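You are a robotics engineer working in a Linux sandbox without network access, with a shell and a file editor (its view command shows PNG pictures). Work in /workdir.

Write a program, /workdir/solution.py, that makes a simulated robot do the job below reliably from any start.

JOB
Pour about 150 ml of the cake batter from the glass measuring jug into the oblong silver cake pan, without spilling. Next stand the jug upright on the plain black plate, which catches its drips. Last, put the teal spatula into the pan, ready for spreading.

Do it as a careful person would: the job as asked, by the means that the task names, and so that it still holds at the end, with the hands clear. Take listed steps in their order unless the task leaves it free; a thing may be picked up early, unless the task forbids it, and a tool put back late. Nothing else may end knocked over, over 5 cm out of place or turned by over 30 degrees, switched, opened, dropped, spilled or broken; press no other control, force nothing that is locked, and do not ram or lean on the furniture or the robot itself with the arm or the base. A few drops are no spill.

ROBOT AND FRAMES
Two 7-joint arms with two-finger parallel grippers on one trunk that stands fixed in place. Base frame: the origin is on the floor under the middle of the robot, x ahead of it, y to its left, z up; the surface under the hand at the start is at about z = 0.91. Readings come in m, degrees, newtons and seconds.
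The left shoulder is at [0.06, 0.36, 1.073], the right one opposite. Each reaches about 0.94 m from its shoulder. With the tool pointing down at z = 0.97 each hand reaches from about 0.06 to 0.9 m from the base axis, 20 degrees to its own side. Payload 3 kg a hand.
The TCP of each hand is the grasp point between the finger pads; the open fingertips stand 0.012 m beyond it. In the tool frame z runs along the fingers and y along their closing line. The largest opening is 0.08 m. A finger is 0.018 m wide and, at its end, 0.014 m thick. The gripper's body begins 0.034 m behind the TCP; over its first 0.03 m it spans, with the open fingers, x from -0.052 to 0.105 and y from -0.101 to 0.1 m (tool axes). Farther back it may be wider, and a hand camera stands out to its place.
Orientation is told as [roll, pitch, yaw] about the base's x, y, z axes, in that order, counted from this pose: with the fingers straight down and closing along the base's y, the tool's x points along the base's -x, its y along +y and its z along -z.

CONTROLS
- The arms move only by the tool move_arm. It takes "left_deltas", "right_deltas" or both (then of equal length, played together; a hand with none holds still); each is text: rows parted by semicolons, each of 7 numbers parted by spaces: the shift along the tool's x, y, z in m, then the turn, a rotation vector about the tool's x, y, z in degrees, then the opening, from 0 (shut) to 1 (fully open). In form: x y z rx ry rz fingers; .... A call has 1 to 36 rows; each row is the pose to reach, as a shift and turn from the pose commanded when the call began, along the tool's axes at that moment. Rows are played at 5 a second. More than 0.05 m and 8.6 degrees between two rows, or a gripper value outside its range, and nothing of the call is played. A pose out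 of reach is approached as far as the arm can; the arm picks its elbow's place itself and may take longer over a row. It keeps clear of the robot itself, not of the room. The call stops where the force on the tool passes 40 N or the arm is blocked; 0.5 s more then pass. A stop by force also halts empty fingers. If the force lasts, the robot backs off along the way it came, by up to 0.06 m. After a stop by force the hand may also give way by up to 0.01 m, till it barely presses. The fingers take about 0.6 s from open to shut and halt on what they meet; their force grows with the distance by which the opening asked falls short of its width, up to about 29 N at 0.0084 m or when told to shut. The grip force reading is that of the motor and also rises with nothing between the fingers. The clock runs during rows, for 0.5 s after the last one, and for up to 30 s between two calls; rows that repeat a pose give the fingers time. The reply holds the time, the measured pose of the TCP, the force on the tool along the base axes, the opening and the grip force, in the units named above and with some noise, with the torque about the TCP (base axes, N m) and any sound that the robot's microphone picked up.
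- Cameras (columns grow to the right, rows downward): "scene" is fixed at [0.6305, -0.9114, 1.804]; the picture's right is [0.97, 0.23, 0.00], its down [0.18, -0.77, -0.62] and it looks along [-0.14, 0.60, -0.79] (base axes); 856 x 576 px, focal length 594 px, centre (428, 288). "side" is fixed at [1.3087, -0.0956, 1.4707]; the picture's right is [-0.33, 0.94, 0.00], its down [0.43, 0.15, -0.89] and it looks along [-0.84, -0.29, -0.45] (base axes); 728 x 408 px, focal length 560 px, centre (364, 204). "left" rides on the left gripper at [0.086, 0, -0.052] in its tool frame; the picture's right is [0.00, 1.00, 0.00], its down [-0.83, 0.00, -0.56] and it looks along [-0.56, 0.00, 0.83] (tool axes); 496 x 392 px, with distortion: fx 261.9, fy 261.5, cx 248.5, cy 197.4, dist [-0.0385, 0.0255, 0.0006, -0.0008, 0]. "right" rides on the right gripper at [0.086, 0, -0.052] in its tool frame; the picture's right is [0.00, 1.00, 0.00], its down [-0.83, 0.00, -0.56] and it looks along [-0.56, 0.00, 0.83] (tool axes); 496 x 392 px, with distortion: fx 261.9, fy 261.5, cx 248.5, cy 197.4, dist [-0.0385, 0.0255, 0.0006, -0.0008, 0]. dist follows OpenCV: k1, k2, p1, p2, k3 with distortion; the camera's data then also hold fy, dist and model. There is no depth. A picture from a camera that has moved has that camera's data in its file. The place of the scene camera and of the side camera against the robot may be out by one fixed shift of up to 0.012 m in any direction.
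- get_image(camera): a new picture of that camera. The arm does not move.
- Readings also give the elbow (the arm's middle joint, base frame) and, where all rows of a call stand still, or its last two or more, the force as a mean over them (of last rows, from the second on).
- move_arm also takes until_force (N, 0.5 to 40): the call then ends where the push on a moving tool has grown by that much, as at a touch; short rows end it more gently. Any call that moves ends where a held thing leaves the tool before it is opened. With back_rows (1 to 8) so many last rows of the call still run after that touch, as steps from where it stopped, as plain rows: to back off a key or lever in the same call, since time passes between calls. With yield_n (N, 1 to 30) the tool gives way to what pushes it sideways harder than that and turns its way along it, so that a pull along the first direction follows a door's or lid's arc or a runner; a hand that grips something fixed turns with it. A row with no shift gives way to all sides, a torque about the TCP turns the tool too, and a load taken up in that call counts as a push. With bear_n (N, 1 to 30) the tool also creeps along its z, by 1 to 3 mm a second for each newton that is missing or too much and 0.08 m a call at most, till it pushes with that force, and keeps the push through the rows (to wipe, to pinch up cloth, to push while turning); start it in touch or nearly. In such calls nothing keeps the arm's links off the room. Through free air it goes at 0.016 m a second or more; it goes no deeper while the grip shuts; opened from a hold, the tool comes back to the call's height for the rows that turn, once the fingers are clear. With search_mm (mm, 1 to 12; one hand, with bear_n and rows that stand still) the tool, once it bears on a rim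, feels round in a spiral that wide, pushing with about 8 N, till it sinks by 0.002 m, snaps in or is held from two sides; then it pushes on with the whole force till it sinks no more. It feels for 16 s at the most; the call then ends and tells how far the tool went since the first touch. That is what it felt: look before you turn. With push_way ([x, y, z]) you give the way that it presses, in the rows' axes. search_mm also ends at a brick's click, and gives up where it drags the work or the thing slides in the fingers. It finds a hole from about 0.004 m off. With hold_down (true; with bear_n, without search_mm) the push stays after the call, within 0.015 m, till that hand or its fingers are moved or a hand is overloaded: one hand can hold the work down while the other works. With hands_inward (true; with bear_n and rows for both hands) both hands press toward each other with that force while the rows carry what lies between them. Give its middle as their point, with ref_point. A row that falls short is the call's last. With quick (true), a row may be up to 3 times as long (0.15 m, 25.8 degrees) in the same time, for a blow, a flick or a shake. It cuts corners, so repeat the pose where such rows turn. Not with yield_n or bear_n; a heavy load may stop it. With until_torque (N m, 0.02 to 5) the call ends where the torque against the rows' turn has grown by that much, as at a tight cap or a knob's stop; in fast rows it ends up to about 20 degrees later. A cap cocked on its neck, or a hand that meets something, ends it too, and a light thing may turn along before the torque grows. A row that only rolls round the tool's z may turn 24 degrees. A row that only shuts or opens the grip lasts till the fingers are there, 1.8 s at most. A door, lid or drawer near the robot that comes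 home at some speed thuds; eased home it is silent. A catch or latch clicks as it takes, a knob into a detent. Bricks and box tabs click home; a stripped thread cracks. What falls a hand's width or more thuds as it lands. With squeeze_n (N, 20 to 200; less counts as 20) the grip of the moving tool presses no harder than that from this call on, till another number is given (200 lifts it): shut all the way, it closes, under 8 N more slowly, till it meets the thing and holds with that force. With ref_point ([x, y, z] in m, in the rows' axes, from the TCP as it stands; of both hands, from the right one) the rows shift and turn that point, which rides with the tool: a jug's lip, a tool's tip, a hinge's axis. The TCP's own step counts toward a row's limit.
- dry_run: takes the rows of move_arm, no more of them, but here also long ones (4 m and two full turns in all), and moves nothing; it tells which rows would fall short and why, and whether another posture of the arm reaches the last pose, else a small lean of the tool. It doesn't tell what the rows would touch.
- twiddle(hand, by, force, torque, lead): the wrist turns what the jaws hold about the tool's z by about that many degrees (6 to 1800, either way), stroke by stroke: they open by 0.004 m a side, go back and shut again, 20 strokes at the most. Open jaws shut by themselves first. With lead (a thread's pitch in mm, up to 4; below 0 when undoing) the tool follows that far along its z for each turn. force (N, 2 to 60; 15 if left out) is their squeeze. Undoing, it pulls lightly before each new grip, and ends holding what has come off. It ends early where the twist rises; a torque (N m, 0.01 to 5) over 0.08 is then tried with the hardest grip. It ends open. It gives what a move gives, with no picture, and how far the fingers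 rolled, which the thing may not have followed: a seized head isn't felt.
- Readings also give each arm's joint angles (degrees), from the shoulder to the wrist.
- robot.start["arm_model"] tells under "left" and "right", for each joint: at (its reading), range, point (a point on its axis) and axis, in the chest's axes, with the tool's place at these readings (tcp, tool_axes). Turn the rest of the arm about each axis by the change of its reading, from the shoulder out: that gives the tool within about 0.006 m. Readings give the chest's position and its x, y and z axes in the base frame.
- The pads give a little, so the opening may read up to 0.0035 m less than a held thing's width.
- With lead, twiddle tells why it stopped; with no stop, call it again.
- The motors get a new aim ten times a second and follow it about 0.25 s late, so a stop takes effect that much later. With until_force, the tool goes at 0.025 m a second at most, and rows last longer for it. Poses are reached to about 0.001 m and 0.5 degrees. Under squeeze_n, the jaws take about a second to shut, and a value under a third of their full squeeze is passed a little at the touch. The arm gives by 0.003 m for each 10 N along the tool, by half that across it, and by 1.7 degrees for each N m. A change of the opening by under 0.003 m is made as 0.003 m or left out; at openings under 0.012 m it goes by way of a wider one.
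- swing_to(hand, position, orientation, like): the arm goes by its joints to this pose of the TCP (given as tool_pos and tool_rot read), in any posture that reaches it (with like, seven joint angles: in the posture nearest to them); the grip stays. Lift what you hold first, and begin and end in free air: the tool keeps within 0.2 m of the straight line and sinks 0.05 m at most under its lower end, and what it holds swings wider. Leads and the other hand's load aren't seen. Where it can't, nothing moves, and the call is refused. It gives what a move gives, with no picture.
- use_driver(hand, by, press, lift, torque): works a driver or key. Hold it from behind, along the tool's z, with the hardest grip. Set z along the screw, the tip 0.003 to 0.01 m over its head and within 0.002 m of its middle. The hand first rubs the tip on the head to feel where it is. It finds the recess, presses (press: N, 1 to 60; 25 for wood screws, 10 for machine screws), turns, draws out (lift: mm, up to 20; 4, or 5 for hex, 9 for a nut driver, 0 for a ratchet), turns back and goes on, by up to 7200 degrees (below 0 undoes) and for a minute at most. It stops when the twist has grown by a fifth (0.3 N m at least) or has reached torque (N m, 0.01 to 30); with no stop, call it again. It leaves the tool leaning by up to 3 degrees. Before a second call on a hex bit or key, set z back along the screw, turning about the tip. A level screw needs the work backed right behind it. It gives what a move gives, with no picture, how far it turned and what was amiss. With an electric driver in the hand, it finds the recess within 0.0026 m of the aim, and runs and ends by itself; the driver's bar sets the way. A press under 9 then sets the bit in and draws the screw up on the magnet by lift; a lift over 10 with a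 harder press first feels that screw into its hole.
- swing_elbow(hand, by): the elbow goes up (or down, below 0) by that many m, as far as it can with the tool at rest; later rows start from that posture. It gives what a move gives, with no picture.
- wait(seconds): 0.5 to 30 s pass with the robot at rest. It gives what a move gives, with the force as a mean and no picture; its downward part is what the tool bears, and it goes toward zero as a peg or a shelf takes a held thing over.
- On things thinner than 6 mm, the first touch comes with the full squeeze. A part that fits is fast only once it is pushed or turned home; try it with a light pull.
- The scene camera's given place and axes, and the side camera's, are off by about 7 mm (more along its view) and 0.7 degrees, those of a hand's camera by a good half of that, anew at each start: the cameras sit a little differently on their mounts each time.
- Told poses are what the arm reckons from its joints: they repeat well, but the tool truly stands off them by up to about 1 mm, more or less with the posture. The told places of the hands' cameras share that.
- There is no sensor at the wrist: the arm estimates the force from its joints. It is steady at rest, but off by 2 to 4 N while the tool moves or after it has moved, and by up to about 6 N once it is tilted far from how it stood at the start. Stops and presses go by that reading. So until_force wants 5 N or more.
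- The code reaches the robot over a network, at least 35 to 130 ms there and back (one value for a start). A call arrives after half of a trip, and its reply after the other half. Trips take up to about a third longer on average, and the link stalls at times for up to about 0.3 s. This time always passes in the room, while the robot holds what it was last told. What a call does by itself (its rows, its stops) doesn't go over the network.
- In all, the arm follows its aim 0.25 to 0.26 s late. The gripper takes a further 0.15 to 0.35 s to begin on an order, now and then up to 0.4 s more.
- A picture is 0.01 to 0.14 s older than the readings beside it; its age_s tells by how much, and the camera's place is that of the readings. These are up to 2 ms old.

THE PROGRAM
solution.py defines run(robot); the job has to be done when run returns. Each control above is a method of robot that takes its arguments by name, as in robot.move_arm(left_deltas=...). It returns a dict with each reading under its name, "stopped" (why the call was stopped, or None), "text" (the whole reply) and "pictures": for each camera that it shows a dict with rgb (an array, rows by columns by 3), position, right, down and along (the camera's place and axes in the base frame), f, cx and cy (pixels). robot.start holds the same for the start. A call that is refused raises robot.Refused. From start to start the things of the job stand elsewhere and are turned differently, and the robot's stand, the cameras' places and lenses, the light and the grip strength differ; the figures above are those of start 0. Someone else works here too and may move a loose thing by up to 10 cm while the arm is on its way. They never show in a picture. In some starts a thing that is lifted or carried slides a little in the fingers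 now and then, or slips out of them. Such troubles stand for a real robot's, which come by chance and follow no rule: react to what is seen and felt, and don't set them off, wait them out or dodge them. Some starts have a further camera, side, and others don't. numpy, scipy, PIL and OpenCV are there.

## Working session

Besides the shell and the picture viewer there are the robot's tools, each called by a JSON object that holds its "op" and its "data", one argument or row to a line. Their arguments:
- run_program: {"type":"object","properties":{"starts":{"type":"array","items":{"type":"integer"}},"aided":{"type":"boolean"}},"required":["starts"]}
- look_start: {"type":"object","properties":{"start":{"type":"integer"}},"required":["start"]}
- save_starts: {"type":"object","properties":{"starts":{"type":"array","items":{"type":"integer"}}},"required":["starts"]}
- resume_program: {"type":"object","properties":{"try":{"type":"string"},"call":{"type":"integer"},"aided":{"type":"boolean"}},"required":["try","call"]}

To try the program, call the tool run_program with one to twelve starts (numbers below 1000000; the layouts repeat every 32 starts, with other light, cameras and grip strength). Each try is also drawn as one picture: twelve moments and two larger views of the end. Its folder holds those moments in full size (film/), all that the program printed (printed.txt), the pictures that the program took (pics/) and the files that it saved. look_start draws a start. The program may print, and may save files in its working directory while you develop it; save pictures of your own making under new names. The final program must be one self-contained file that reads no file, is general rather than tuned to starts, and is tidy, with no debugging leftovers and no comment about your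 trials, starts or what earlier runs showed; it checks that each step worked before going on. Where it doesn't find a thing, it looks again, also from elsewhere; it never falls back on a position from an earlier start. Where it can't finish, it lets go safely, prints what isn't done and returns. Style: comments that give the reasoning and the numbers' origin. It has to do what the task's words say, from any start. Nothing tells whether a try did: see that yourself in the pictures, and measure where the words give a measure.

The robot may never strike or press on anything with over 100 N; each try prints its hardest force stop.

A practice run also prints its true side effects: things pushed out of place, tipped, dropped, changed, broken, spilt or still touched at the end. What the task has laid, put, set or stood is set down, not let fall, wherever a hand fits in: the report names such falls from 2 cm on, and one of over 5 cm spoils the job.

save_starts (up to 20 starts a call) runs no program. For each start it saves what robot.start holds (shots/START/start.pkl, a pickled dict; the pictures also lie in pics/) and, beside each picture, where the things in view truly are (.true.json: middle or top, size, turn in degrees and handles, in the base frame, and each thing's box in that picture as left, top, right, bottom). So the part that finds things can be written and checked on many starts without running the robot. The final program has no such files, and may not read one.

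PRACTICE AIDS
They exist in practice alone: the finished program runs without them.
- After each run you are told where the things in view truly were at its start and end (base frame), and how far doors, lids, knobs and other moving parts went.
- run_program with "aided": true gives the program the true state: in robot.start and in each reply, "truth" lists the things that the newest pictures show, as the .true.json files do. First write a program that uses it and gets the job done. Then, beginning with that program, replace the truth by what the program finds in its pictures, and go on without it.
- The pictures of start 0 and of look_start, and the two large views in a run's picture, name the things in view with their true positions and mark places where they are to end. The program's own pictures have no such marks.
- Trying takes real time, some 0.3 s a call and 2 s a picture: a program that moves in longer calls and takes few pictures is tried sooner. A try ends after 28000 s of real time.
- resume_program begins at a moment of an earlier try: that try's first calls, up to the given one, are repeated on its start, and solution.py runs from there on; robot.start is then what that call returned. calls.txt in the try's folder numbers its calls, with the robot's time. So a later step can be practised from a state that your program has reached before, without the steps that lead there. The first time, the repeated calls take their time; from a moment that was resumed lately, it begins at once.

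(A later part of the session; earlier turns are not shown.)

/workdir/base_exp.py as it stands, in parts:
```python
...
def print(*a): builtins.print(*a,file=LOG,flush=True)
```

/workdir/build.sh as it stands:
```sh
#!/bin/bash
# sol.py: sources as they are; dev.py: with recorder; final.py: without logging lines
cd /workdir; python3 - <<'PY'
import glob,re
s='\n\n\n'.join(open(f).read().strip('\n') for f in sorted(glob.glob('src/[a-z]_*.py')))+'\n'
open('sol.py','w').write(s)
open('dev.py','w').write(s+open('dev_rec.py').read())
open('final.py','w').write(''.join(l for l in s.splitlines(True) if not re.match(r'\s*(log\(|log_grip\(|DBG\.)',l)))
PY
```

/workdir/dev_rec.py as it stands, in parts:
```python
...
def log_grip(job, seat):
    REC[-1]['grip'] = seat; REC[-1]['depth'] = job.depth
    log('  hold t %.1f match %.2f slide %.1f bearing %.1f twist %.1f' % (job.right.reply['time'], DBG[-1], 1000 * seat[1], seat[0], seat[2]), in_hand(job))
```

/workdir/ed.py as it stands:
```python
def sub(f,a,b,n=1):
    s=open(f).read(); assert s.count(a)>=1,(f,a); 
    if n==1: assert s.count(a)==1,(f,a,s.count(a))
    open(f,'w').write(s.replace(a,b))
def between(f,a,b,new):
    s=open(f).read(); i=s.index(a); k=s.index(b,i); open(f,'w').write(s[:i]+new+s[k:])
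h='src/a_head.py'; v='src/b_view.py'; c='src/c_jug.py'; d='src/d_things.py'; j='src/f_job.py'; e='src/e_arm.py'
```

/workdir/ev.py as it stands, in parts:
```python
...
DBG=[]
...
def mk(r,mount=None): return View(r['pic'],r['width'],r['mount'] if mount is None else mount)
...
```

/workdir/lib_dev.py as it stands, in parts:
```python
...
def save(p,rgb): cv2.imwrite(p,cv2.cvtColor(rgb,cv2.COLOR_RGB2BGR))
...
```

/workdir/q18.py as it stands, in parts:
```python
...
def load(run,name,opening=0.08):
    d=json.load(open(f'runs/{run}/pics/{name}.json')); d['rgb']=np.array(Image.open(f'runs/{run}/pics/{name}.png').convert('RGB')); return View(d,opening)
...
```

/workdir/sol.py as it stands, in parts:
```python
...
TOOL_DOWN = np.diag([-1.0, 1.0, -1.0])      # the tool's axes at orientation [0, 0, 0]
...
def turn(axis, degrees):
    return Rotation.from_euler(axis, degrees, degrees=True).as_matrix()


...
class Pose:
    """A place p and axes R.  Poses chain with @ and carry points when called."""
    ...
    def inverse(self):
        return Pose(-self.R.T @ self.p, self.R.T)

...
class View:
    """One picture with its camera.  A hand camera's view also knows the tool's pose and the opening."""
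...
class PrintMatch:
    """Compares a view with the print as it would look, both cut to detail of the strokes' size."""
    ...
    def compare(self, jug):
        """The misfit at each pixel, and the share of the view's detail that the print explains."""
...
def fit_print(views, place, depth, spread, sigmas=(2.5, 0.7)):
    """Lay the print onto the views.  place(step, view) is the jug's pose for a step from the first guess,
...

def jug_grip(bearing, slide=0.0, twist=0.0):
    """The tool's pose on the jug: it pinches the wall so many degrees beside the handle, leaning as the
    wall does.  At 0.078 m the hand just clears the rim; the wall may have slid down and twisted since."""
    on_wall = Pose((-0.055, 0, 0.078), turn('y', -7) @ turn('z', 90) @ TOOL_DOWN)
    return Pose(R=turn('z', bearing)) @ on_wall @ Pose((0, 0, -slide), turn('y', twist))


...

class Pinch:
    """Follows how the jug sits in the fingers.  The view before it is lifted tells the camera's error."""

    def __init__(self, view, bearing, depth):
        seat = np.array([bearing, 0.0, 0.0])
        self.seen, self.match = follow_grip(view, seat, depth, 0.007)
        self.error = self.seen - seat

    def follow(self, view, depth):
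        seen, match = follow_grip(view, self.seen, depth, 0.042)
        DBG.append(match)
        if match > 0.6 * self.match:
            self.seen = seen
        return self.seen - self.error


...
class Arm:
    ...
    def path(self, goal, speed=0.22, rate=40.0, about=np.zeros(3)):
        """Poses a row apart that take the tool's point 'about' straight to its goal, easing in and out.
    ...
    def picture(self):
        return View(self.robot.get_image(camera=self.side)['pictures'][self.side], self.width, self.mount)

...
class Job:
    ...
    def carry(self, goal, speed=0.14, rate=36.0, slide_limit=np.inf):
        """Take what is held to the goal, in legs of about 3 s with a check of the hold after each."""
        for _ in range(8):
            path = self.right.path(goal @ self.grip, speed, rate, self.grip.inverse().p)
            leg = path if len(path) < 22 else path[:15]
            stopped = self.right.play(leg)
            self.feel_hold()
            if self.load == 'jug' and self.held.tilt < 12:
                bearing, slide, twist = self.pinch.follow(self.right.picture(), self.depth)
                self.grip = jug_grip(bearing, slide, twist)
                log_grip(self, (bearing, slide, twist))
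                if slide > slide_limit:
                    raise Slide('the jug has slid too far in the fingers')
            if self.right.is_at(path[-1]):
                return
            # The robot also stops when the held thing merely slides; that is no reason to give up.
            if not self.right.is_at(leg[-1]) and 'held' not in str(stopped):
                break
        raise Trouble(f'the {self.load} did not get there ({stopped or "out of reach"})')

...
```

View /tmp/m.png

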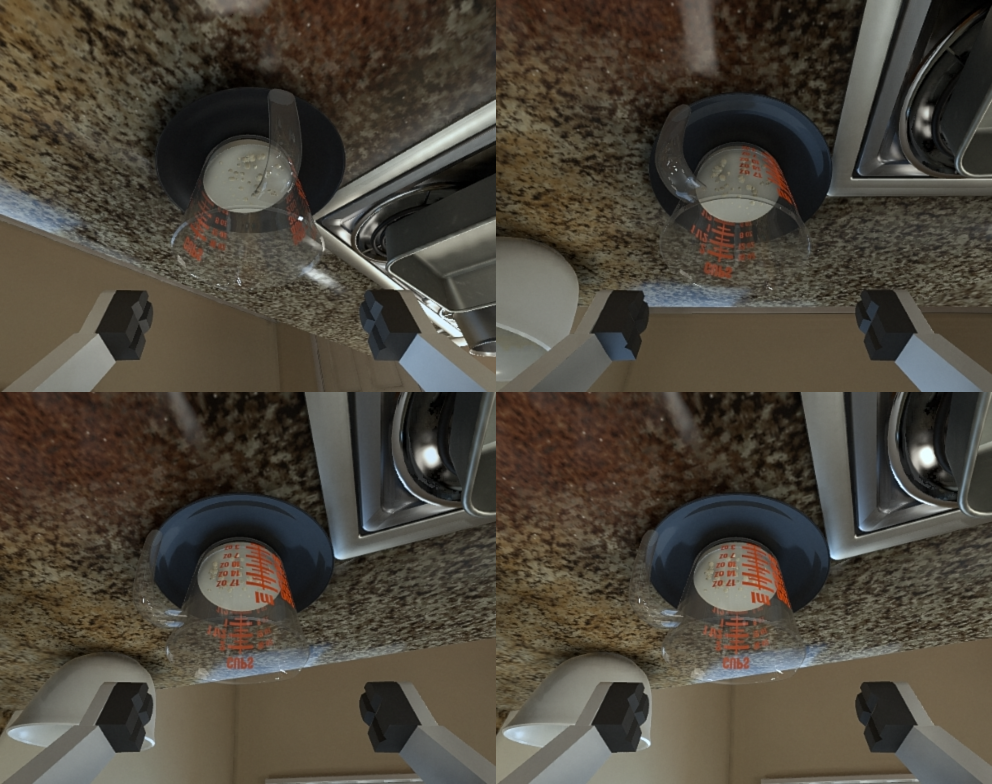

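```bash
cd /workdir; cut -c1-220 runs/041_start81/log.txt | grep -v puddle; ls runs/041_start81/pics/*right.png | head -20 | xargs -n1 basename | tr '\n' ' '; grep hold runs/041_start74/log.txt
```

```text
pan [0.6661 -0.1249 0.9887 yaw 3.7] plate [0.8878 -0.4144 0.9290 yaw 0.0]
jug [0.5727 -0.3919 0.9100 yaw 70.4] match 0.67 V 255 misfit 0.14 [-1.8 -3.   3.7  3.1 -8.9  3.7]
pre-grasp -34.0 126 [0.5730 -0.3913 0.9100 yaw 70.1] match 0.59
closed on jug 0.0037 [ 0.5289 -0.4244  0.9881]
pinch [ 0.2655  0.0022 -0.238 ] match 0.74
  hold t 39.6 match 0.72 slide 1.9 bearing -34.3 twist 0.2 
  hold t 43.0 match 0.15 slide 1.9 bearing -34.3 twist 0.2 
  hold t 47.6 match 0.16 slide 1.9 bearing -34.3 twist 0.2 
  hold t 51.8 match 0.15 slide 1.9 bearing -34.3 twist 0.2 
left [ 0.4527 -0.018   1.1795] [0.6673 -0.1400 0.9785 yaw 2.6] (np.float64(0.92), np.float64(0.72)) 
left [0.4875 0.0201 1.1808] None (np.float64(0.92), np.float64(0.6)) 
left [ 0.4355 -0.0463  1.1808] [0.6691 -0.1402 0.9779 yaw 2.5] (np.float64(0.92), np.float64(0.75)) 
left [ 0.4527 -0.0174  1.1809] [0.6676 -0.1399 0.9784 yaw 2.6] (np.float64(0.92), np.float64(0.72)) 
left [ 0.5048 -0.0142  1.1901] [0.6647 -0.1393 0.9784 yaw 2.6] (np.float64(0.88), np.float64(0.77)) 
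  hold t 110.8 match 0.57 slide 36.7 bearing -34.7 twist 4.2 
  hold t 115.9 match 0.53 slide 41.4 bearing -35.3 twist 4.5 
  hold t 120.2 match 0.47 slide 42.2 bearing -35.4 twist 4.6 
  plate [0.8835 -0.4220 0.9290 yaw 0.0]
short 0 0
  hold t 123.4 match 0.46 slide 42.8 bearing -35.4 twist 4.7 
  touch -9.6 [1.1, 2.6, -3.6]
set down jug [-1.  -0.2 -8.5] 0.1 [1.7, 2.6, -4.9]
standing jug [0.8803 -0.4238 0.9160 yaw 29.0] match 0.80
pan [0.6648 -0.1304 0.9799 yaw 3.2] right camera V 149.8
in pan? [0.4336 -0.3503 0.9600 yaw 92.0]
spatula [0.4259 -0.3665 0.9300 yaw 91.0] ['[0.4270 -0.3650 0.9300 yaw 91.0]', '[0.4210 -0.3650 0.9300 yaw 91.0]'] [0.4240 -0.3643 0.9125 yaw 91.0] [0.75 0.89]
  pre-grasp [0.025 0.    0.007] 0 [0.4240 -0.3653 0.9150 yaw 91.0] [0.6  0.92]
  touch 0.2 [0.7, 2.5, 1.9]
closed on spatula 0.0143 [ 0.4234 -0.3393  0.9232]
left [0.532  0.0265 1.2883] [0.6649 -0.1369 0.9848 yaw 2.6] (np.float64(0.67), np.float64(0.76)) 
  touch 4.2 [0.0, -0.5, 1.2]
  touch 4.2 [0.3, 0.4, 0.4]
set down spatula [-0.3  0.1  5.3] 0.1 [0.4, 2.2, 0.0]
pan [0.6650 -0.1303 0.9798 yaw 3.2] right camera V 195.3
in pan? [0.6643 -0.1379 0.9450 yaw 161.0]
000_right.png 004_right.png 008_right.png 014_right.png 017_right.png 021_right.png 024_right.png 028_right.png 031_right.png 035_right.png 039_right.png 041_right.png 044_right.png 046_right.png 049_right.png 144_right.png 147_right.png 149_right.png 150_right.png 154_right.png   hold t 37.1 match 0.63 slide 1.3 bearing -34.4 twist -0.2 
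  hold t 40.3 match 0.39 slide 1.7 bearing -34.5 twist 0.1 
  hold t 45.8 match 0.59 slide 2.1 bearing -34.5 twist 0.7 
  hold t 88.3 match 0.74 slide 1.3 bearing -34.3 twist 1.3 
  hold t 93.5 match 0.79 slide 1.4 bearing -34.2 twist 1.4 
  hold t 97.7 match 0.78 slide 1.4 bearing -34.2 twist 1.5 
  hold t 102.1 match 0.78 slide 1.4 bearing -34.2 twist 1.6 
  hold t 105.6 match 0.77 slide 1.5 bearing -34.1 twist 1.7 
  hold t 109.0 match 0.78 slide 1.5 bearing -34.2 twist 1.6 
```

```bash
cd /workdir; python3 - <<'EOF'
from PIL import Image
n=['039','041','044','046','144','150']
im=Image.new('RGB',(1488,784))
for k,a in enumerate(n): im.paste(Image.open(f'runs/041_start81/pics/{a}_right.png'),((k%3)*496,(k//3)*392))
im.save('/tmp/m.png')
EOF
```

```text
(no output)
```

View /tmp/m.png

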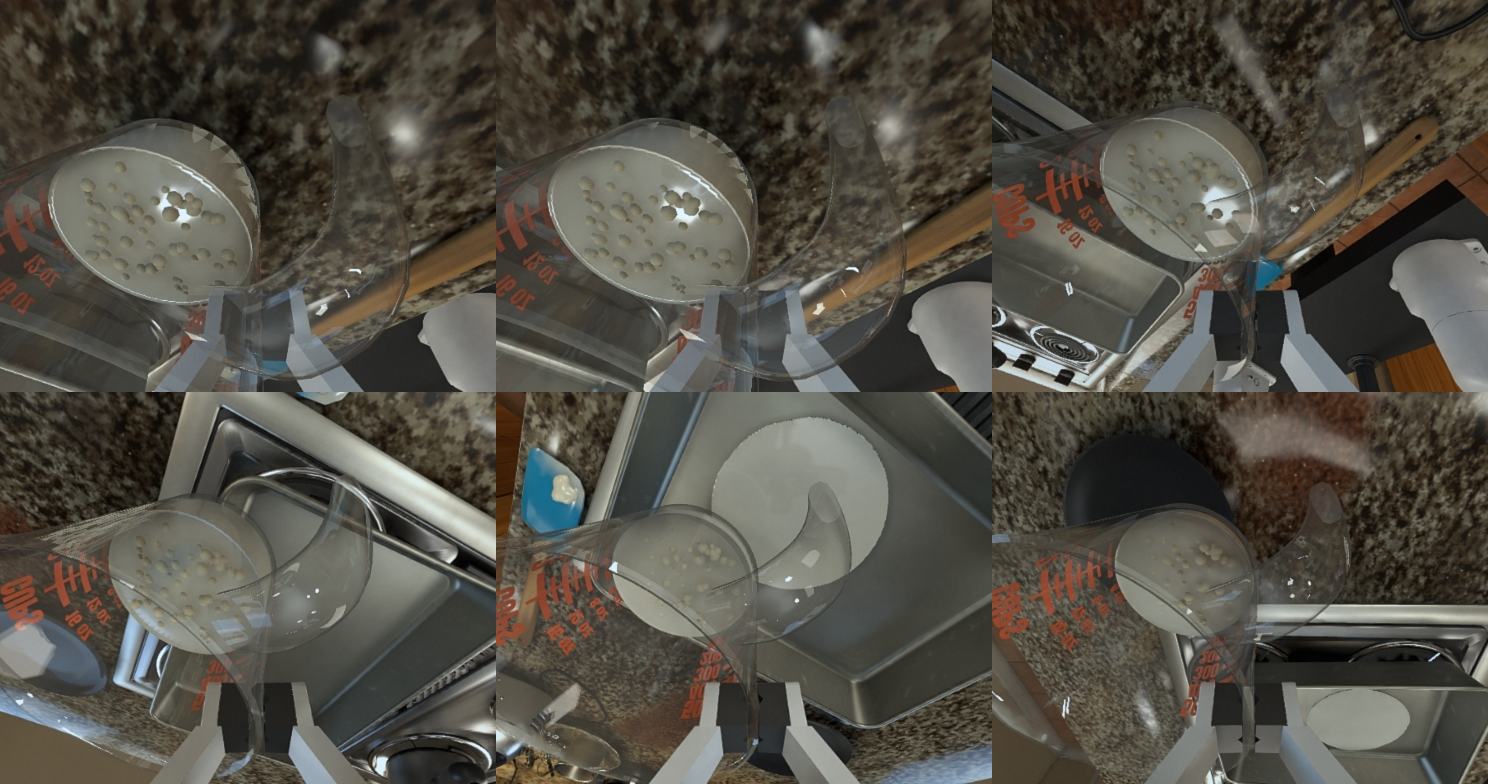

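```bash
cd /workdir; cat ev.py | head -30; cat > q27.py <<'EOF'
from q18 import *
import time
run='041_start81'
v0=load(run,'039_right',0.0037); P=Pinch(v0,-34,0.038); print(P.seen,P.match)
for n in ('044','046','144','150'):
    v=load(run,n+'_right',0.0037); depth=0.038 if n<'100' else 0.019
    place=lambda seat: v.tool @ jug_grip(*seat).inverse()
    print(n)
    for s in np.arange(0.02,0.046,0.003):
        g=np.array([P.seen[0],s,P.seen[2]])
        step,m=fit_print([v],lambda st,_:place(g+st),depth,(4,0.003,2),(2.5,))
        print('  %.3f'%s,(g+step).round(4),round(m,2), round(PrintMatch(v,place(g),depth,3.0).compare(place(g))[1],2), round(PrintMatch(v,place((g[0],0.008,g[2])),depth,3.0).compare(place(g))[1],2))
EOF
python3 q27.py
```

```text
import sys,time; from lib_dev import *
DBG=[]
import os; os.system('./build.sh'); exec(open('sol.py').read())
def recs(pat):
    for f in sorted(glob.glob(f'runs/{pat}/rec.pkl')):
        R=pickle.load(open(f,'rb')); yield f.split('/')[1],R
def mk(r,mount=None): return View(r['pic'],r['width'],r['mount'] if mount is None else mount)
def t_pan(r):
    t=r['truth']['oblong cake pan']; return level_pose(*t['centre'][:2],PAN_RIM_Z,wrap(2*(t['yaw']-90))/2)
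def t_jug(r):
    j=r['truth']['glass measuring jug']; return level_pose(*j['centre'][:2],j['centre'][2]-0.055,j['yaw'])@Pose((0.0168,0,0))
def t_plate(r): return Pose((*r['truth']['side plate']['centre'][:2],PLATE_RIM_Z))
def t_sp(r):
    t=r['truth']['teal spatula']; return level_pose(*t['centre'],t['yaw'])
[-3.64544550e+01  1.74056393e-04  2.22344080e+00] 0.7755146158751107
044
  0.020 [-3.64545e+01  2.00000e-02  2.22340e+00] -0.0 -0.0 -0.0
  0.023 [-3.64696e+01  2.30000e-02  2.22160e+00] -0.0 -0.0 -0.0
  0.026 [-3.64739e+01  2.60000e-02  2.22460e+00] -0.0 -0.0 -0.0
  0.029 [-3.7662e+01  3.2100e-02  2.5701e+00] 0.14 0.04 0.04
  0.032 [-3.72808e+01  3.23000e-02  2.74090e+00] 0.13 0.08 0.05
  0.035 [-3.72823e+01  3.24000e-02  2.74420e+00] 0.13 0.02 -0.0
  0.038 [-36.4545   0.038    2.2234] -0.0 -0.0 -0.0
  0.041 [-36.4528   0.041    2.2236] -0.0 -0.0 -0.0
  0.044 [-36.4583   0.044    2.2227] -0.0 -0.0 0.03
046
  0.020 [-3.64526e+01  2.00000e-02  2.22380e+00] -0.0 -0.0 -0.01
  0.023 [-3.64537e+01  2.30000e-02  2.22350e+00] -0.0 -0.0 -0.01
  0.026 [-3.64545e+01  2.60000e-02  2.22340e+00] -0.0 -0.0 -0.0
  0.029 [-3.77265e+01  3.20000e-02  2.58060e+00] 0.14 0.04 0.06
  0.032 [-3.7432e+01  3.2300e-02  2.8592e+00] 0.14 0.08 0.05
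  0.035 [-3.74931e+01  3.25000e-02  2.81700e+00] 0.14 0.02 -0.01
  0.038 [-36.4545   0.038    2.2234] -0.0 -0.0 -0.01
  0.041 [-36.4545   0.041    2.2234] -0.0 -0.0 -0.01
  0.044 [-36.4545   0.044    2.2234] -0.0 -0.0 0.02
144
  0.020 [-3.55835e+01  1.97000e-02  4.55220e+00] 0.43 0.27 0.26
  0.023 [-3.55154e+01  1.96000e-02  4.58740e+00] 0.43 0.02 0.02
  0.026 [-3.64545e+01  2.60000e-02  2.22340e+00] -0.0 -0.01 -0.01
  0.029 [-3.64545e+01  2.90000e-02  2.22340e+00] -0.0 -0.01 -0.01
  0.032 [-3.64545e+01  3.20000e-02  2.22340e+00] -0.01 -0.01 -0.01
  0.035 [-36.9016   0.0382   5.6695] 0.49 0.03 0.07
  0.038 [-36.8638   0.0382   5.6971] 0.48 0.09 0.14
  0.041 [-36.9898   0.0384   5.6636] 0.48 -0.0 0.01
  0.044 [-36.4545   0.044    2.2234] -0.01 -0.01 -0.01
150
  0.020 [-3.64545e+01  2.00000e-02  2.22340e+00] -0.0 -0.0 -0.0
  0.023 [-3.58542e+01  2.53000e-02  5.34940e+00] 0.36 0.06 0.05
  0.026 [-3.58365e+01  2.53000e-02  5.37520e+00] 0.33 0.11 0.11
  0.029 [-3.57971e+01  2.54000e-02  5.37920e+00] 0.33 0.0 0.0
  0.032 [-3.64545e+01  3.20000e-02  2.22340e+00] -0.0 -0.0 -0.0
  0.035 [-3.64545e+01  3.50000e-02  2.22340e+00] -0.0 -0.0 -0.0
  0.038 [-36.4549   0.038    2.2234] -0.01 -0.01 -0.0
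  0.041 [-38.1999   0.044    5.6112] 0.36 0.0 0.03
  0.044 [-37.9066   0.044    5.8489] 0.35 0.02 0.06
```

```bash
cd /workdir; cat > q27.py <<'EOF'
from q18 import *
import time
np.set_printoptions(suppress=True)
def full(run,n0,names,b,depths):
  v0=load(run,n0+'_right',0.0037); P=Pinch(v0,b,depths[0]); print(run,P.seen.round(4),P.match)
  for n,depth in zip(names,depths):
    v=load(run,n+'_right',0.0037)
    place=lambda s: v.tool @ (jug_grip(*s[:3])@Pose(R=turn('x',s[3]))).inverse()
    res=[]
    for s in np.arange(0.014,0.042,0.004):
      for lean in (-9,-6,-3,0,3,6,9):
        g=np.array([P.seen[0],s,P.seen[2],lean])
        step,m=fit_print([v],lambda st,_:place(g+st),depth,(4,0.003,2,3),(2.5,))
        res.append((round(m,2),tuple((g+step).round(4).tolist())))
    res.sort(reverse=True); print(n,res[:1],[r for r in res if abs(r[1][1]-res[0][1][1])>0.008][:1])
full('041_start81','039',('044','046','144','150'),-34,(0.038,0.038,0.019,0.019))
full('038_start74','166',('171',),-34,(0.043,))
EOF
ls runs/038_start74/pics | grep '1[67].*png' | tr '\n' ' '; time python3 q27.py
```

```text
117_right.png 163_right.png 166_right.png 169_right.png 171_right.png 174_right.png 177_right.png 179_right.png 217_right.png 316_right.png 041_start81 [-36.4545   0.0002   2.2234] 0.7755146158751107
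044 [(np.float64(0.7), (-34.8894, 0.0235, 1.5126, 9.1935))] [(np.float64(0.23), (-34.6458, 0.0136, 0.6386, 6.3789))]
046 [(np.float64(0.67), (-34.8699, 0.0227, 1.4452, 9.6125))] [(np.float64(0.59), (-36.6188, 0.0311, 1.5421, 6.4413))]
144 [(np.float64(0.67), (-35.215, 0.0262, 4.8074, 3.9785))] [(np.float64(0.43), (-35.3357, 0.0178, 4.3264, 0.6392))]
150 [(np.float64(0.73), (-35.4608, 0.0269, 4.8281, 5.6957))] [(np.float64(0.41), (-35.0421, 0.0181, 4.5352, 2.4551))]
038_start74 [-31.5308  -0.0022  -1.7701] 0.6002424457463795
171 [(np.float64(0.61), (-30.8693, 0.0206, -2.7171, 1.7341))] [(np.float64(0.41), (-33.2288, 0.0314, -1.7555, -2.1465))]
real	1m22.008s
user	2m20.784s
sys	0m3.420s
```

```bash
cd /workdir; python3 - <<'EOF'
from ed import *
between(c, "def jug_grip(bearing, slide=0.0, twist=0.0):", "class Pinch:", '''def jug_grip(bearing, slide=0.0, twist=0.0, droop=0.0):
    """The tool's pose on the jug: it pinches the wall so many degrees beside the handle, leaning as the
    wall does.  At 0.078 m the hand just clears the rim.  The wall may have slid down and twisted since,
    and on the short strip that is then left between the pads, the jug's far side droops."""
    on_wall = Pose((-0.055, 0, 0.078), turn('y', -7) @ turn('z', 90) @ TOOL_DOWN)
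    return Pose(R=turn('z', bearing)) @ on_wall @ Pose((0, 0, -slide), turn('y', twist) @ turn('x', droop))


def follow_grip(view, seat, depth, farthest):
    """How the held jug sits in the fingers (jug_grip's arguments), and the print's match.  It was last
    seen at seat, and may have slid down as far as the farthest."""
    def fit(guess):
        spread = (4, 0.003, 2, max(150 * guess[1], 0.1))
        step, match = fit_print([view], lambda step, _: place(guess + step), depth, spread, (2.5,))
        return guess + step, match

    def place(seat):
        return view.tool @ jug_grip(*seat).inverse()

    # It droops by up to 10 degrees, but only once it has slid by more than a pad's length of 15 mm or so.
    guesses = [np.array([seat[0] + roll, slide, seat[2], droop]) for slide in np.arange(-0.006, farthest, 0.0015)
               for roll in (-2, 2) for droop in ((0, 4, 8) if slide > 0.015 else (0,))]
    high, low = (PrintMatch(view, place((seat[0], slide, seat[2])), depth, 3.0) for slide in (0.006, 0.027))
    guesses.sort(key=lambda guess: -(low if guess[1] > 0.015 else high).compare(place(guess))[1])
    # The scale matches itself 17 mm farther on almost as well, so the two best slides are both fitted.
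    others = [guess for guess in guesses if abs(guess[1] - guesses[0][1]) > 0.01]
    return max(map(fit, guesses[:1] + others[:1]), key=lambda pair: pair[1])


''')
sub(c, "seat = np.array([bearing, 0.0, 0.0])", "seat = np.array([bearing, 0.0, 0.0, 0.0])")
sub(c, "follow_grip(view, self.seen, depth, 0.042)", "follow_grip(view, self.seen, depth, 0.036)")
sub(j, '''                bearing, slide, twist = self.pinch.follow(self.right.picture(), self.depth)
                self.grip = jug_grip(bearing, slide, twist)
                log_grip(self, (bearing, slide, twist))
                if slide > slide_limit:''', '''                seat = self.pinch.follow(self.right.picture(), self.depth)
                self.grip = jug_grip(*seat)
                log_grip(self, seat)
                if seat[1] > slide_limit:''')
sub('dev_rec.py', "twist %.1f' % (job.right.reply['time'], DBG[-1], 1000 * seat[1], seat[0], seat[2])", "twist %.1f droop %.1f' % (job.right.reply['time'], DBG[-1], 1000 * seat[1], seat[0], seat[2], seat[3])")
EOF
nproc; ls runs/*/rec.pkl | wc -l; cat > q28.py <<'EOF'
import os; os.environ['OMP_NUM_THREADS']='1'; os.environ['OPENBLAS_NUM_THREADS']='1'
from ev import *
cv2.setNumThreads(1)
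from multiprocessing import Pool
def one(f):
    R=pickle.load(open(f,'rb')); out=[]; P=None
    for k,r in enumerate(R):
        if r['side']!='right': continue
        if r['tag'].endswith('take_jug') and r['width']<0.012 and k+1<len(R) and 'grip' in R[k+1]:
            P=Pinch(mk(r),34*np.sign(R[k+1]['grip'][0]),R[k+1]['depth']); out.append('\n%s ref %.2f:'%(f[5:16],P.match))
        elif 'grip' in r and P is not None:
            t0=time.process_time(); s=P.follow(mk(r),r['depth']); dt=time.process_time()-t0; m=DBG[-1]
            txt=' %.2f/%.0f/%.0f'%(m/P.match,1000*s[1],s[3])
            if abs(s[1]-r['grip'][1])>0.002: txt+='(old %.0f)'%(1000*r['grip'][1])
            t=r['truth'].get('glass measuring jug')
            if t and 'glass measuring jug' in r['fresh'] and s[1]>0.005:
                held=Pose(*r['tool'])@jug_grip(*s).inverse(); txt+='[err z %.0f tilt %.0f/%s]'%(1000*(held((-0.0168,0,0.055))-t['centre'])[2],held.tilt,t['tilt'])
            out.append(txt)
    return ''.join(out)+(' dt %.1f'%dt if out and P is not None else '')
if __name__=='__main__':
    fs=[f for f in sorted(glob.glob('runs/*/rec.pkl')) if f[5:8]>=sys.argv[1]]
    with Pool(os.cpu_count()) as p:
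        for s in p.imap(one,fs): print(s,end='',flush=True)
EOF
ls runs/*/rec.pkl | cut -c6-16 | tr '\n' ' '; time python3 q28.py 041
```

```text
2
72
012_start2/ 013_start2/ 014_start2/ 015_start0/ 015_start11 015_start13 015_start4/ 015_start6/ 015_start7/ 015_start8/ 015_start9/ 016_start11 016_start8/ 016_start9/ 017_start0/ 017_start11 017_start8/ 018_start11 018_start4/ 018_start8/ 018_start9/ 019_start0/ 019_start1/ 019_start10 019_start12 019_start13 019_start2/ 019_start3/ 019_start5/ 019_start6/ 019_start7/ 020_start0/ 020_start11 021_start18 021_start5/ 022_start18 022_start5/ 023_start34 023_start46 023_start47 023_start48 023_start49 023_start51 024_start0/ 024_start5/ 025_start34 025_start36 025_start39 025_start40 025_start41 025_start43 025_start44 025_start49 026_start33 026_start35 026_start38 026_start42 026_start45 027_start38 028_start43 029_start38 030_start45 034_start18 034_start27 035_start27 036_start50 036_start59 039_start74 040_start74 041_start74 041_start81 042_start81 
041_start74 ref 0.62: 1.01/1/-0 0.62/2/-0 0.94/2/-0 1.19/1/-0 1.27/1/-0 1.26/2/-0 1.25/1/-0 1.25/2/-0 1.25/2/-0 dt 1.9
041_start81 ref 0.74: 0.96/2/0 0.93/28/7(old 2) 0.92/28/7(old 2) 0.92/28/7(old 2) 0.93/28/3(old 37) 1.03/30/4(old 41) 0.99/30/4(old 42) 1.00/31/4(old 43) dt 1.8
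real	0m17.250s
user	0m32.051s
sys	0m0.432s
```

```bash
cd /workdir; time timeout 560 python3 q28.py 019
```

```text
022_start18 ref 0.69: 0.98/2/-0 0.99/2/0 0.95/2/0 0.95/0/0 1.11/1/0 1.11/1/0 1.11/1/0 dt 2.0
022_start5/ ref 0.50: 1.07/0/-0 1.03/1/-0 1.06/0/0 1.03/0/-0 0.91/1/-0 0.96/1/-0 dt 1.8
023_start46 ref 0.71: 0.97/0/0 1.09/0/0 0.96/1/0 0.99/0/0 1.05/1/0 1.08/1/0 1.09/0/0 dt 1.8
023_start47 ref 0.73: 0.96/1/-0 1.01/1/-0 0.86/1/0 0.86/1/0 0.87/1/0 0.99/0/0 1.01/1/0 1.01/1/0 dt 2.1
023_start48 ref 0.80: 0.98/1/-0 0.99/1/-0 0.86/1/-0 0.85/1/-0 0.96/1/0 0.96/1/0 0.97/1/-0 dt 2.0
023_start49 ref 0.69: 1.04/1/0(old -16) 1.00/1/0(old -16) 1.07/1/0(old -16) 0.92/1/0(old -16) 1.06/1/-0(old -16) 1.12/1/0(old -16) 1.16/1/0(old -16) 1.17/1/0(old -16) 1.16/1/0(old -16) 1.17/1/0(old -16) 1.14/1/-0(old -16) 1.12/1/0(old -16) 1.13/1/-0(old -16)
023_start49 ref 0.79: 1.03/0/0 1.01/1/-0 1.02/1/-0 1.01/1/-0 dt 2.0
023_start51 ref 0.77: 1.04/1/0 1.05/1/-0 0.84/1/0 0.92/1/0 1.01/1/0 1.02/1/0 1.02/1/0 dt 1.8
025_start34 ref 0.62: 1.11/1/0 0.94/2/-0 1.05/2/-0 0.89/2/-0 1.06/2/-0 1.21/2/0 1.20/2/-0 1.18/2/0 dt 1.7
025_start36 ref 0.65: 1.03/0/0 1.03/1/0 0.93/0/0 0.90/0/-0 0.92/0/-0 0.95/0/-0 dt 1.8
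025_start39 ref 0.79: 0.95/1/0 0.97/1/0 0.91/1/0 0.92/1/-0 0.95/1/-0 0.97/1/-0 0.97/1/-0 dt 2.1
025_start40 ref 0.74: 0.95/1/0 1.03/1/0 1.09/2/-0 0.93/2/-0 0.93/1/0 1.02/2/-0 1.01/1/-0 1.02/2/-0 dt 2.1
025_start41 ref 0.85: 0.96/1/-0 0.99/0/0 0.89/1/0 0.90/0/0 0.86/0/0 0.90/0/0 0.92/0/0 0.92/0/0 dt 1.8
025_start43 ref 0.68: 1.13/1/0 1.00/1/-0 1.09/1/0 0.97/1/0(old 18) 0.92/1/-0 1.05/1/0 0.97/1/-0 1.08/1/0
025_start43 ref 0.75: 1.08/1/-0 1.02/1/-0 0.94/29/0(old 12)[err z -0 tilt 5/5] 0.87/34/0(old 12)[err z -1 tilt 1/1] 0.88/35/0(old 12)[err z -2 tilt 1/2] 0.90/34/0(old 17)[err z -1 tilt 1/1]
025_start43 ref 0.80: 0.95/1/-0 1.02/1/-0 1.02/1/-0 0.95/1/-0 0.72/1/0 0.77/1/0 0.82/1/-0 0.80/1/-0 dt 1.9
025_start44 ref 0.75: 0.95/0/0 0.98/1/0 0.92/0/0 0.95/1/0 0.99/1/0 1.03/0/0 1.02/1/0 dt 1.9
025_start49 ref 0.70: 0.91/0/0 0.95/1/0 1.02/0/0 0.94/0/0 1.07/1/-0 1.13/1/0 1.13/1/-0 1.13/0/0 dt 1.7
026_start33 ref 0.72: 0.99/1/-0 0.99/1/-0 0.86/1/-0 0.88/1/0 0.96/1/0 1.03/1/0 1.01/1/0 dt 1.9
026_start35 ref 0.81: 0.95/3/0 0.98/5/-0 0.90/4/0 0.81/3/-0 0.93/3/-0 0.93/3/-0 0.94/3/-0 dt 1.9
026_start38 ref 0.71: 1.06/2/0 1.02/2/0 1.07/2/0 1.00/2/0 0.97/2/0 1.02/2/0 1.04/2/0 1.02/2/0 dt 1.8
026_start42 ref 0.58: 1.01/10/3(old 1)[err z -13 tilt 4/1] 0.55/10/3(old 1)[err z -13 tilt 3/1] 1.01/1/0 1.15/1/0 1.28/1/0 1.25/1/0 1.25/1/0 dt 1.9
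026_start45 ref 0.72: 1.02/1/0 1.09/1/0 1.02/1/0 0.99/1/0 1.03/1/0 1.06/1/0 1.04/0/0 dt 1.9
041_start74 ref 0.62: 1.01/1/-0 0.62/2/-0 0.94/2/-0 1.19/1/-0 1.27/1/-0 1.26/2/-0 1.25/1/-0 1.25/2/-0 1.25/2/-0 dt 1.9
041_start81 ref 0.74: 0.96/2/0 0.93/28/7(old 2) 0.92/28/7(old 2) 0.92/28/7(old 2) 0.93/28/3(old 37) 1.03/30/4(old 41) 0.99/30/4(old 42) 1.00/31/4(old 43) dt 2.0
real	3m13.230s
user	6m8.712s
sys	0m2.481s
```

```bash
cd /workdir; cat > q29.py <<'EOF'
import os; os.environ['OMP_NUM_THREADS']='1'; os.environ['OPENBLAS_NUM_THREADS']='1'
from q18 import *
cv2.setNumThreads(1)
from multiprocessing import Pool
def cands(view,seat,depth):
    place=lambda s: view.tool@jug_grip(*s).inverse()
    def fit(guess):
        spread=(4,0.003,2,max(150*guess[1],0.1))
        step,match=fit_print([view],lambda step,_:place(guess+step),depth,spread,(2.5,))
        return guess+step,match,PrintMatch(view,place(guess+step),depth,1.0).compare(place(guess+step))[1]
    guesses=[np.array([seat[0]+roll,slide,seat[2],droop]) for slide in np.arange(seat[1]+0.008,0.036,0.0015) for roll in (-2,2) for droop in ((0,4,8) if slide>0.015 else (0,))]
    high,low=(PrintMatch(view,place((seat[0],slide,seat[2])),depth,3.0) for slide in (0.006,0.027))
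    guesses.sort(key=lambda g:-(low if g[1]>0.015 else high).compare(place(g))[1])
    others=[g for g in guesses if abs(g[1]-guesses[0][1])>0.01]
    return [fit(g) for g in [seat]+guesses[:1]+others[:1]]
def one(run):
    names=[os.path.basename(f)[:-4] for f in sorted(glob.glob(f'runs/{run}/pics/*_right.png'))][1:]
    zs=[json.load(open(f'runs/{run}/pics/{n}.json')) for n in names]; out=[]
    def tz(d):
        d=dict(d,rgb=np.zeros((8,8,3),np.uint8)); return View(d,0.004).tool.p[2]
    zs=[tz(d) for d in zs]
    for k in [i for i in range(len(zs)-1) if 0.98<zs[i]<0.995 and abs(zs[i+1]-1.003)<0.004]:
        v=load(run,names[k],0.004); P=max((Pinch(v,b,0.04) for b in (34,-34)),key=lambda P:P.match); s='%s %s ref %.2f b%.0f'%(run,names[k][:3],P.match,P.seen[0])
        for n in names[k+1:k+3]:
            C=cands(load(run,n,0.004),P.seen,0.04)
            s+=' | '+' '.join('%.0f/%.0f:%.2f,%.2f'%(1000*(c[0]-P.error)[1],c[0][3],c[1],c[2]) for c in C[:1]+[max(C[1:],key=lambda c:c[1])])
        out.append(s+'\n')
    return ''.join(out)
if __name__=='__main__':
    runs=[os.path.basename(r) for r in sorted(glob.glob('runs/*')) if os.path.basename(r)[:3] in ('026','031','037','038','041')]
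    with Pool(2) as p:
        for s in p.imap(one,runs): print(s,end='',flush=True)
EOF
time timeout 570 python3 q29.py
```

```text
026_start33 033 ref 0.66 b-35 | 1/0:0.64,0.43 15/1:0.55,0.43 | 1/0:0.64,0.43 16/1:0.52,0.38
026_start35 033 ref 0.81 b-33 | 3/0:0.79,0.61 14/3:0.51,0.43 | 0/0:-0.01,-0.00 14/3:0.52,0.44
026_start38 033 ref 0.23 b-29 | 2/0:0.20,0.12 16/2:0.15,0.08 | 2/0:0.19,0.12 17/1:0.12,0.07
026_start42 040 ref 0.62 b-34 | 1/0:0.55,0.46 10/3:0.48,0.42 | 1/-0:0.35,0.33 16/8:0.11,0.04
026_start45 033 ref 0.70 b-35 | 1/0:0.69,0.58 10/3:0.50,0.40 | 1/0:0.77,0.65 11/3:0.55,0.43
031_start20 051 ref 0.64 b-31 | 1/0:0.65,0.55 16/1:0.42,0.40 | 1/0:0.70,0.56 17/0:0.43,0.38
031_start21 033 ref 0.74 b-33 | 1/0:0.75,0.69 8/4:0.47,0.43 | 1/0:0.79,0.72 10/4:0.48,0.44
031_start22 033 ref 0.69 b-34 | 1/0:0.64,0.51 7/5:0.52,0.48 | 2/0:0.70,0.58 8/5:0.55,0.50
031_start23 039 ref 0.14 b29 | 0/0:0.16,0.11 16/1:0.03,0.03 | 0/0:0.12,0.10 15/0:0.01,0.02
031_start24 044 ref 0.72 b-35 | 1/-0:0.68,0.51 13/2:0.47,0.33 | 1/-0:0.71,0.55 13/2:0.45,0.33
031_start25 033 ref 0.69 b-31 | 1/0:0.63,0.56 11/3:0.54,0.52 | 0/0:-0.01,-0.00 8/0:0.10,0.03
031_start25 093 ref 0.69 b-31 | 2/-0:0.63,0.52 10/3:0.56,0.52 | 2/0:0.74,0.61 10/4:0.60,0.54
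037_start61 039 ref 0.78 b-34 | 1/-0:0.69,0.58 12/2:0.48,0.38 | 1/-0:0.76,0.66 12/3:0.50,0.41
037_start64 033 ref 0.81 b-31 | 1/0:0.79,0.63 16/1:0.48,0.33 | 1/-0:0.81,0.66 15/1:0.46,0.33
037_start65 033 ref 0.68 b-36 | 1/0:0.65,0.52 12/3:0.47,0.33 | 2/-0:0.64,0.54 12/3:0.48,0.34
037_start66 047 ref 0.71 b-34 | 1/0:0.65,0.52 10/3:0.53,0.43 | 1/0:0.69,0.56 6/5:0.56,0.47
037_start67 033 ref 0.83 b-33 | 1/-0:0.82,0.67 14/1:0.51,0.40 | 2/0:0.84,0.70 14/2:0.52,0.38
037_start68 033 ref 0.09 b34 | 0/0:0.08,0.06 37/7:-0.00,0.02 | 0/0:0.09,0.06 42/2:0.05,0.07
037_start69 040 ref 0.19 b27 | 1/0:0.23,0.16 29/0:0.02,0.01 | 0/0:0.25,0.17 14/8:0.02,0.01
037_start70 033 ref 0.66 b-33 | 1/0:0.67,0.52 10/3:0.58,0.52 | 0/0:-0.00,0.02 19/4:0.70,0.62
037_start70 103 ref 0.66 b-33 | 1/0:0.66,0.51 10/3:0.60,0.53 | 1/0:0.68,0.55 10/3:0.57,0.51
037_start71 033 ref 0.66 b-31 | 0/-0:-0.01,-0.00 16/2:0.73,0.68 | -2/-0:0.20,0.11 11/0:0.62,0.56
037_start71 101 ref 0.67 b-31 | 1/-0:0.72,0.60 15/1:0.41,0.34 | 1/-0:0.72,0.56 12/2:0.45,0.34
037_start72 033 ref 0.41 b-31 | -1/1:0.43,0.32 9/3:0.16,0.13 | 1/-0:0.40,0.32 8/4:0.17,0.14
037_start82 033 ref 0.74 b-34 | 1/-0:0.75,0.56 12/2:0.48,0.33 | 1/-0:0.79,0.64 12/2:0.49,0.37
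037_start91 040 ref 0.60 b-38 | 1/-0:0.46,0.41 18/0:0.53,0.37 | -2/-0:0.49,0.39 16/-1:0.54,0.41
037_start91 108 ref 0.60 b-38 | 2/-0:0.62,0.43 13/2:0.43,0.30 | 1/-0:0.61,0.43 15/1:0.31,0.23
038_start73 033 ref 0.77 b-32 | 1/0:0.75,0.66 13/2:0.56,0.49 | 1/0:0.78,0.67 12/3:0.58,0.52
038_start74 040 ref 0.79 b-32 | 2/-0:0.74,0.58 12/2:0.55,0.45 | 0/-0:-0.01,-0.01 34/4:0.03,0.01
038_start74 101 ref 0.78 b-32 | 1/0:0.75,0.59 14/2:0.53,0.44 | 2/0:0.50,0.35 18/7:0.15,0.11
038_start74 166 ref 0.45 b-32 | 1/-0:0.48,0.40 17/0:0.31,0.30 | 0/-0:-0.00,0.01 22/2:0.56,0.45
038_start74 220 ref 0.34 b32 | 0/1:-0.01,-0.00 18/-1:0.32,0.17 | 0/1:-0.01,-0.00 18/-1:0.32,0.17
038_start74 272 ref 0.47 b33 | 0/1:0.50,0.37 18/9:0.12,0.10 | -0/1:-0.00,-0.00 28/1:0.41,0.33
038_start74 326 ref 0.40 b33 | 0/0:-0.01,-0.00 17/-0:0.30,0.16 | 0/0:-0.01,-0.00 17/-0:0.30,0.16
038_start75 033 ref 0.70 b-31 | 1/0:0.63,0.52 10/4:0.59,0.54 | 2/0:0.67,0.55 11/3:0.59,0.54
038_start76 033 ref 0.73 b-33 | 1/0:0.70,0.57 12/2:0.51,0.45 | 1/-0:0.71,0.62 11/3:0.49,0.41
038_start77 033 ref 0.69 b-36 | 1/0:0.69,0.56 7/4:0.42,0.34 | 1/0:0.75,0.61 8/4:0.46,0.36
038_start78 040 ref 0.70 b-35 | 1/0:0.67,0.52 13/2:0.43,0.33 | 1/0:0.79,0.65 12/3:0.49,0.36
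038_start79 033 ref 0.76 b-32 | 1/0:0.72,0.58 11/3:0.57,0.50 | 1/0:0.77,0.62 10/3:0.60,0.52
038_start80 044 ref 0.75 b-31 | 1/0:0.75,0.63 13/2:0.54,0.47 | 1/0:0.80,0.67 15/1:0.51,0.42
038_start81 086 ref 0.80 b-36 | 3/0:0.75,0.61 15/2:0.47,0.41 | 4/0:0.73,0.60 14/3:0.48,0.41
038_start83 033 ref 0.70 b-34 | 1/0:0.64,0.52 9/4:0.53,0.50 | 1/0:0.74,0.62 10/3:0.53,0.49
041_start74 039 ref 0.79 b-32 | 2/-0:0.71,0.58 13/2:0.57,0.47 | 2/-0:0.49,0.38 17/8:0.17,0.12
041_start81 039 ref 0.78 b-37 | 2/-0:0.75,0.59 14/2:0.46,0.34 | 0/-0:-0.01,-0.00 26/8:0.71,0.57
real	2m11.491s
user	4m14.515s
sys	0m2.632s
```

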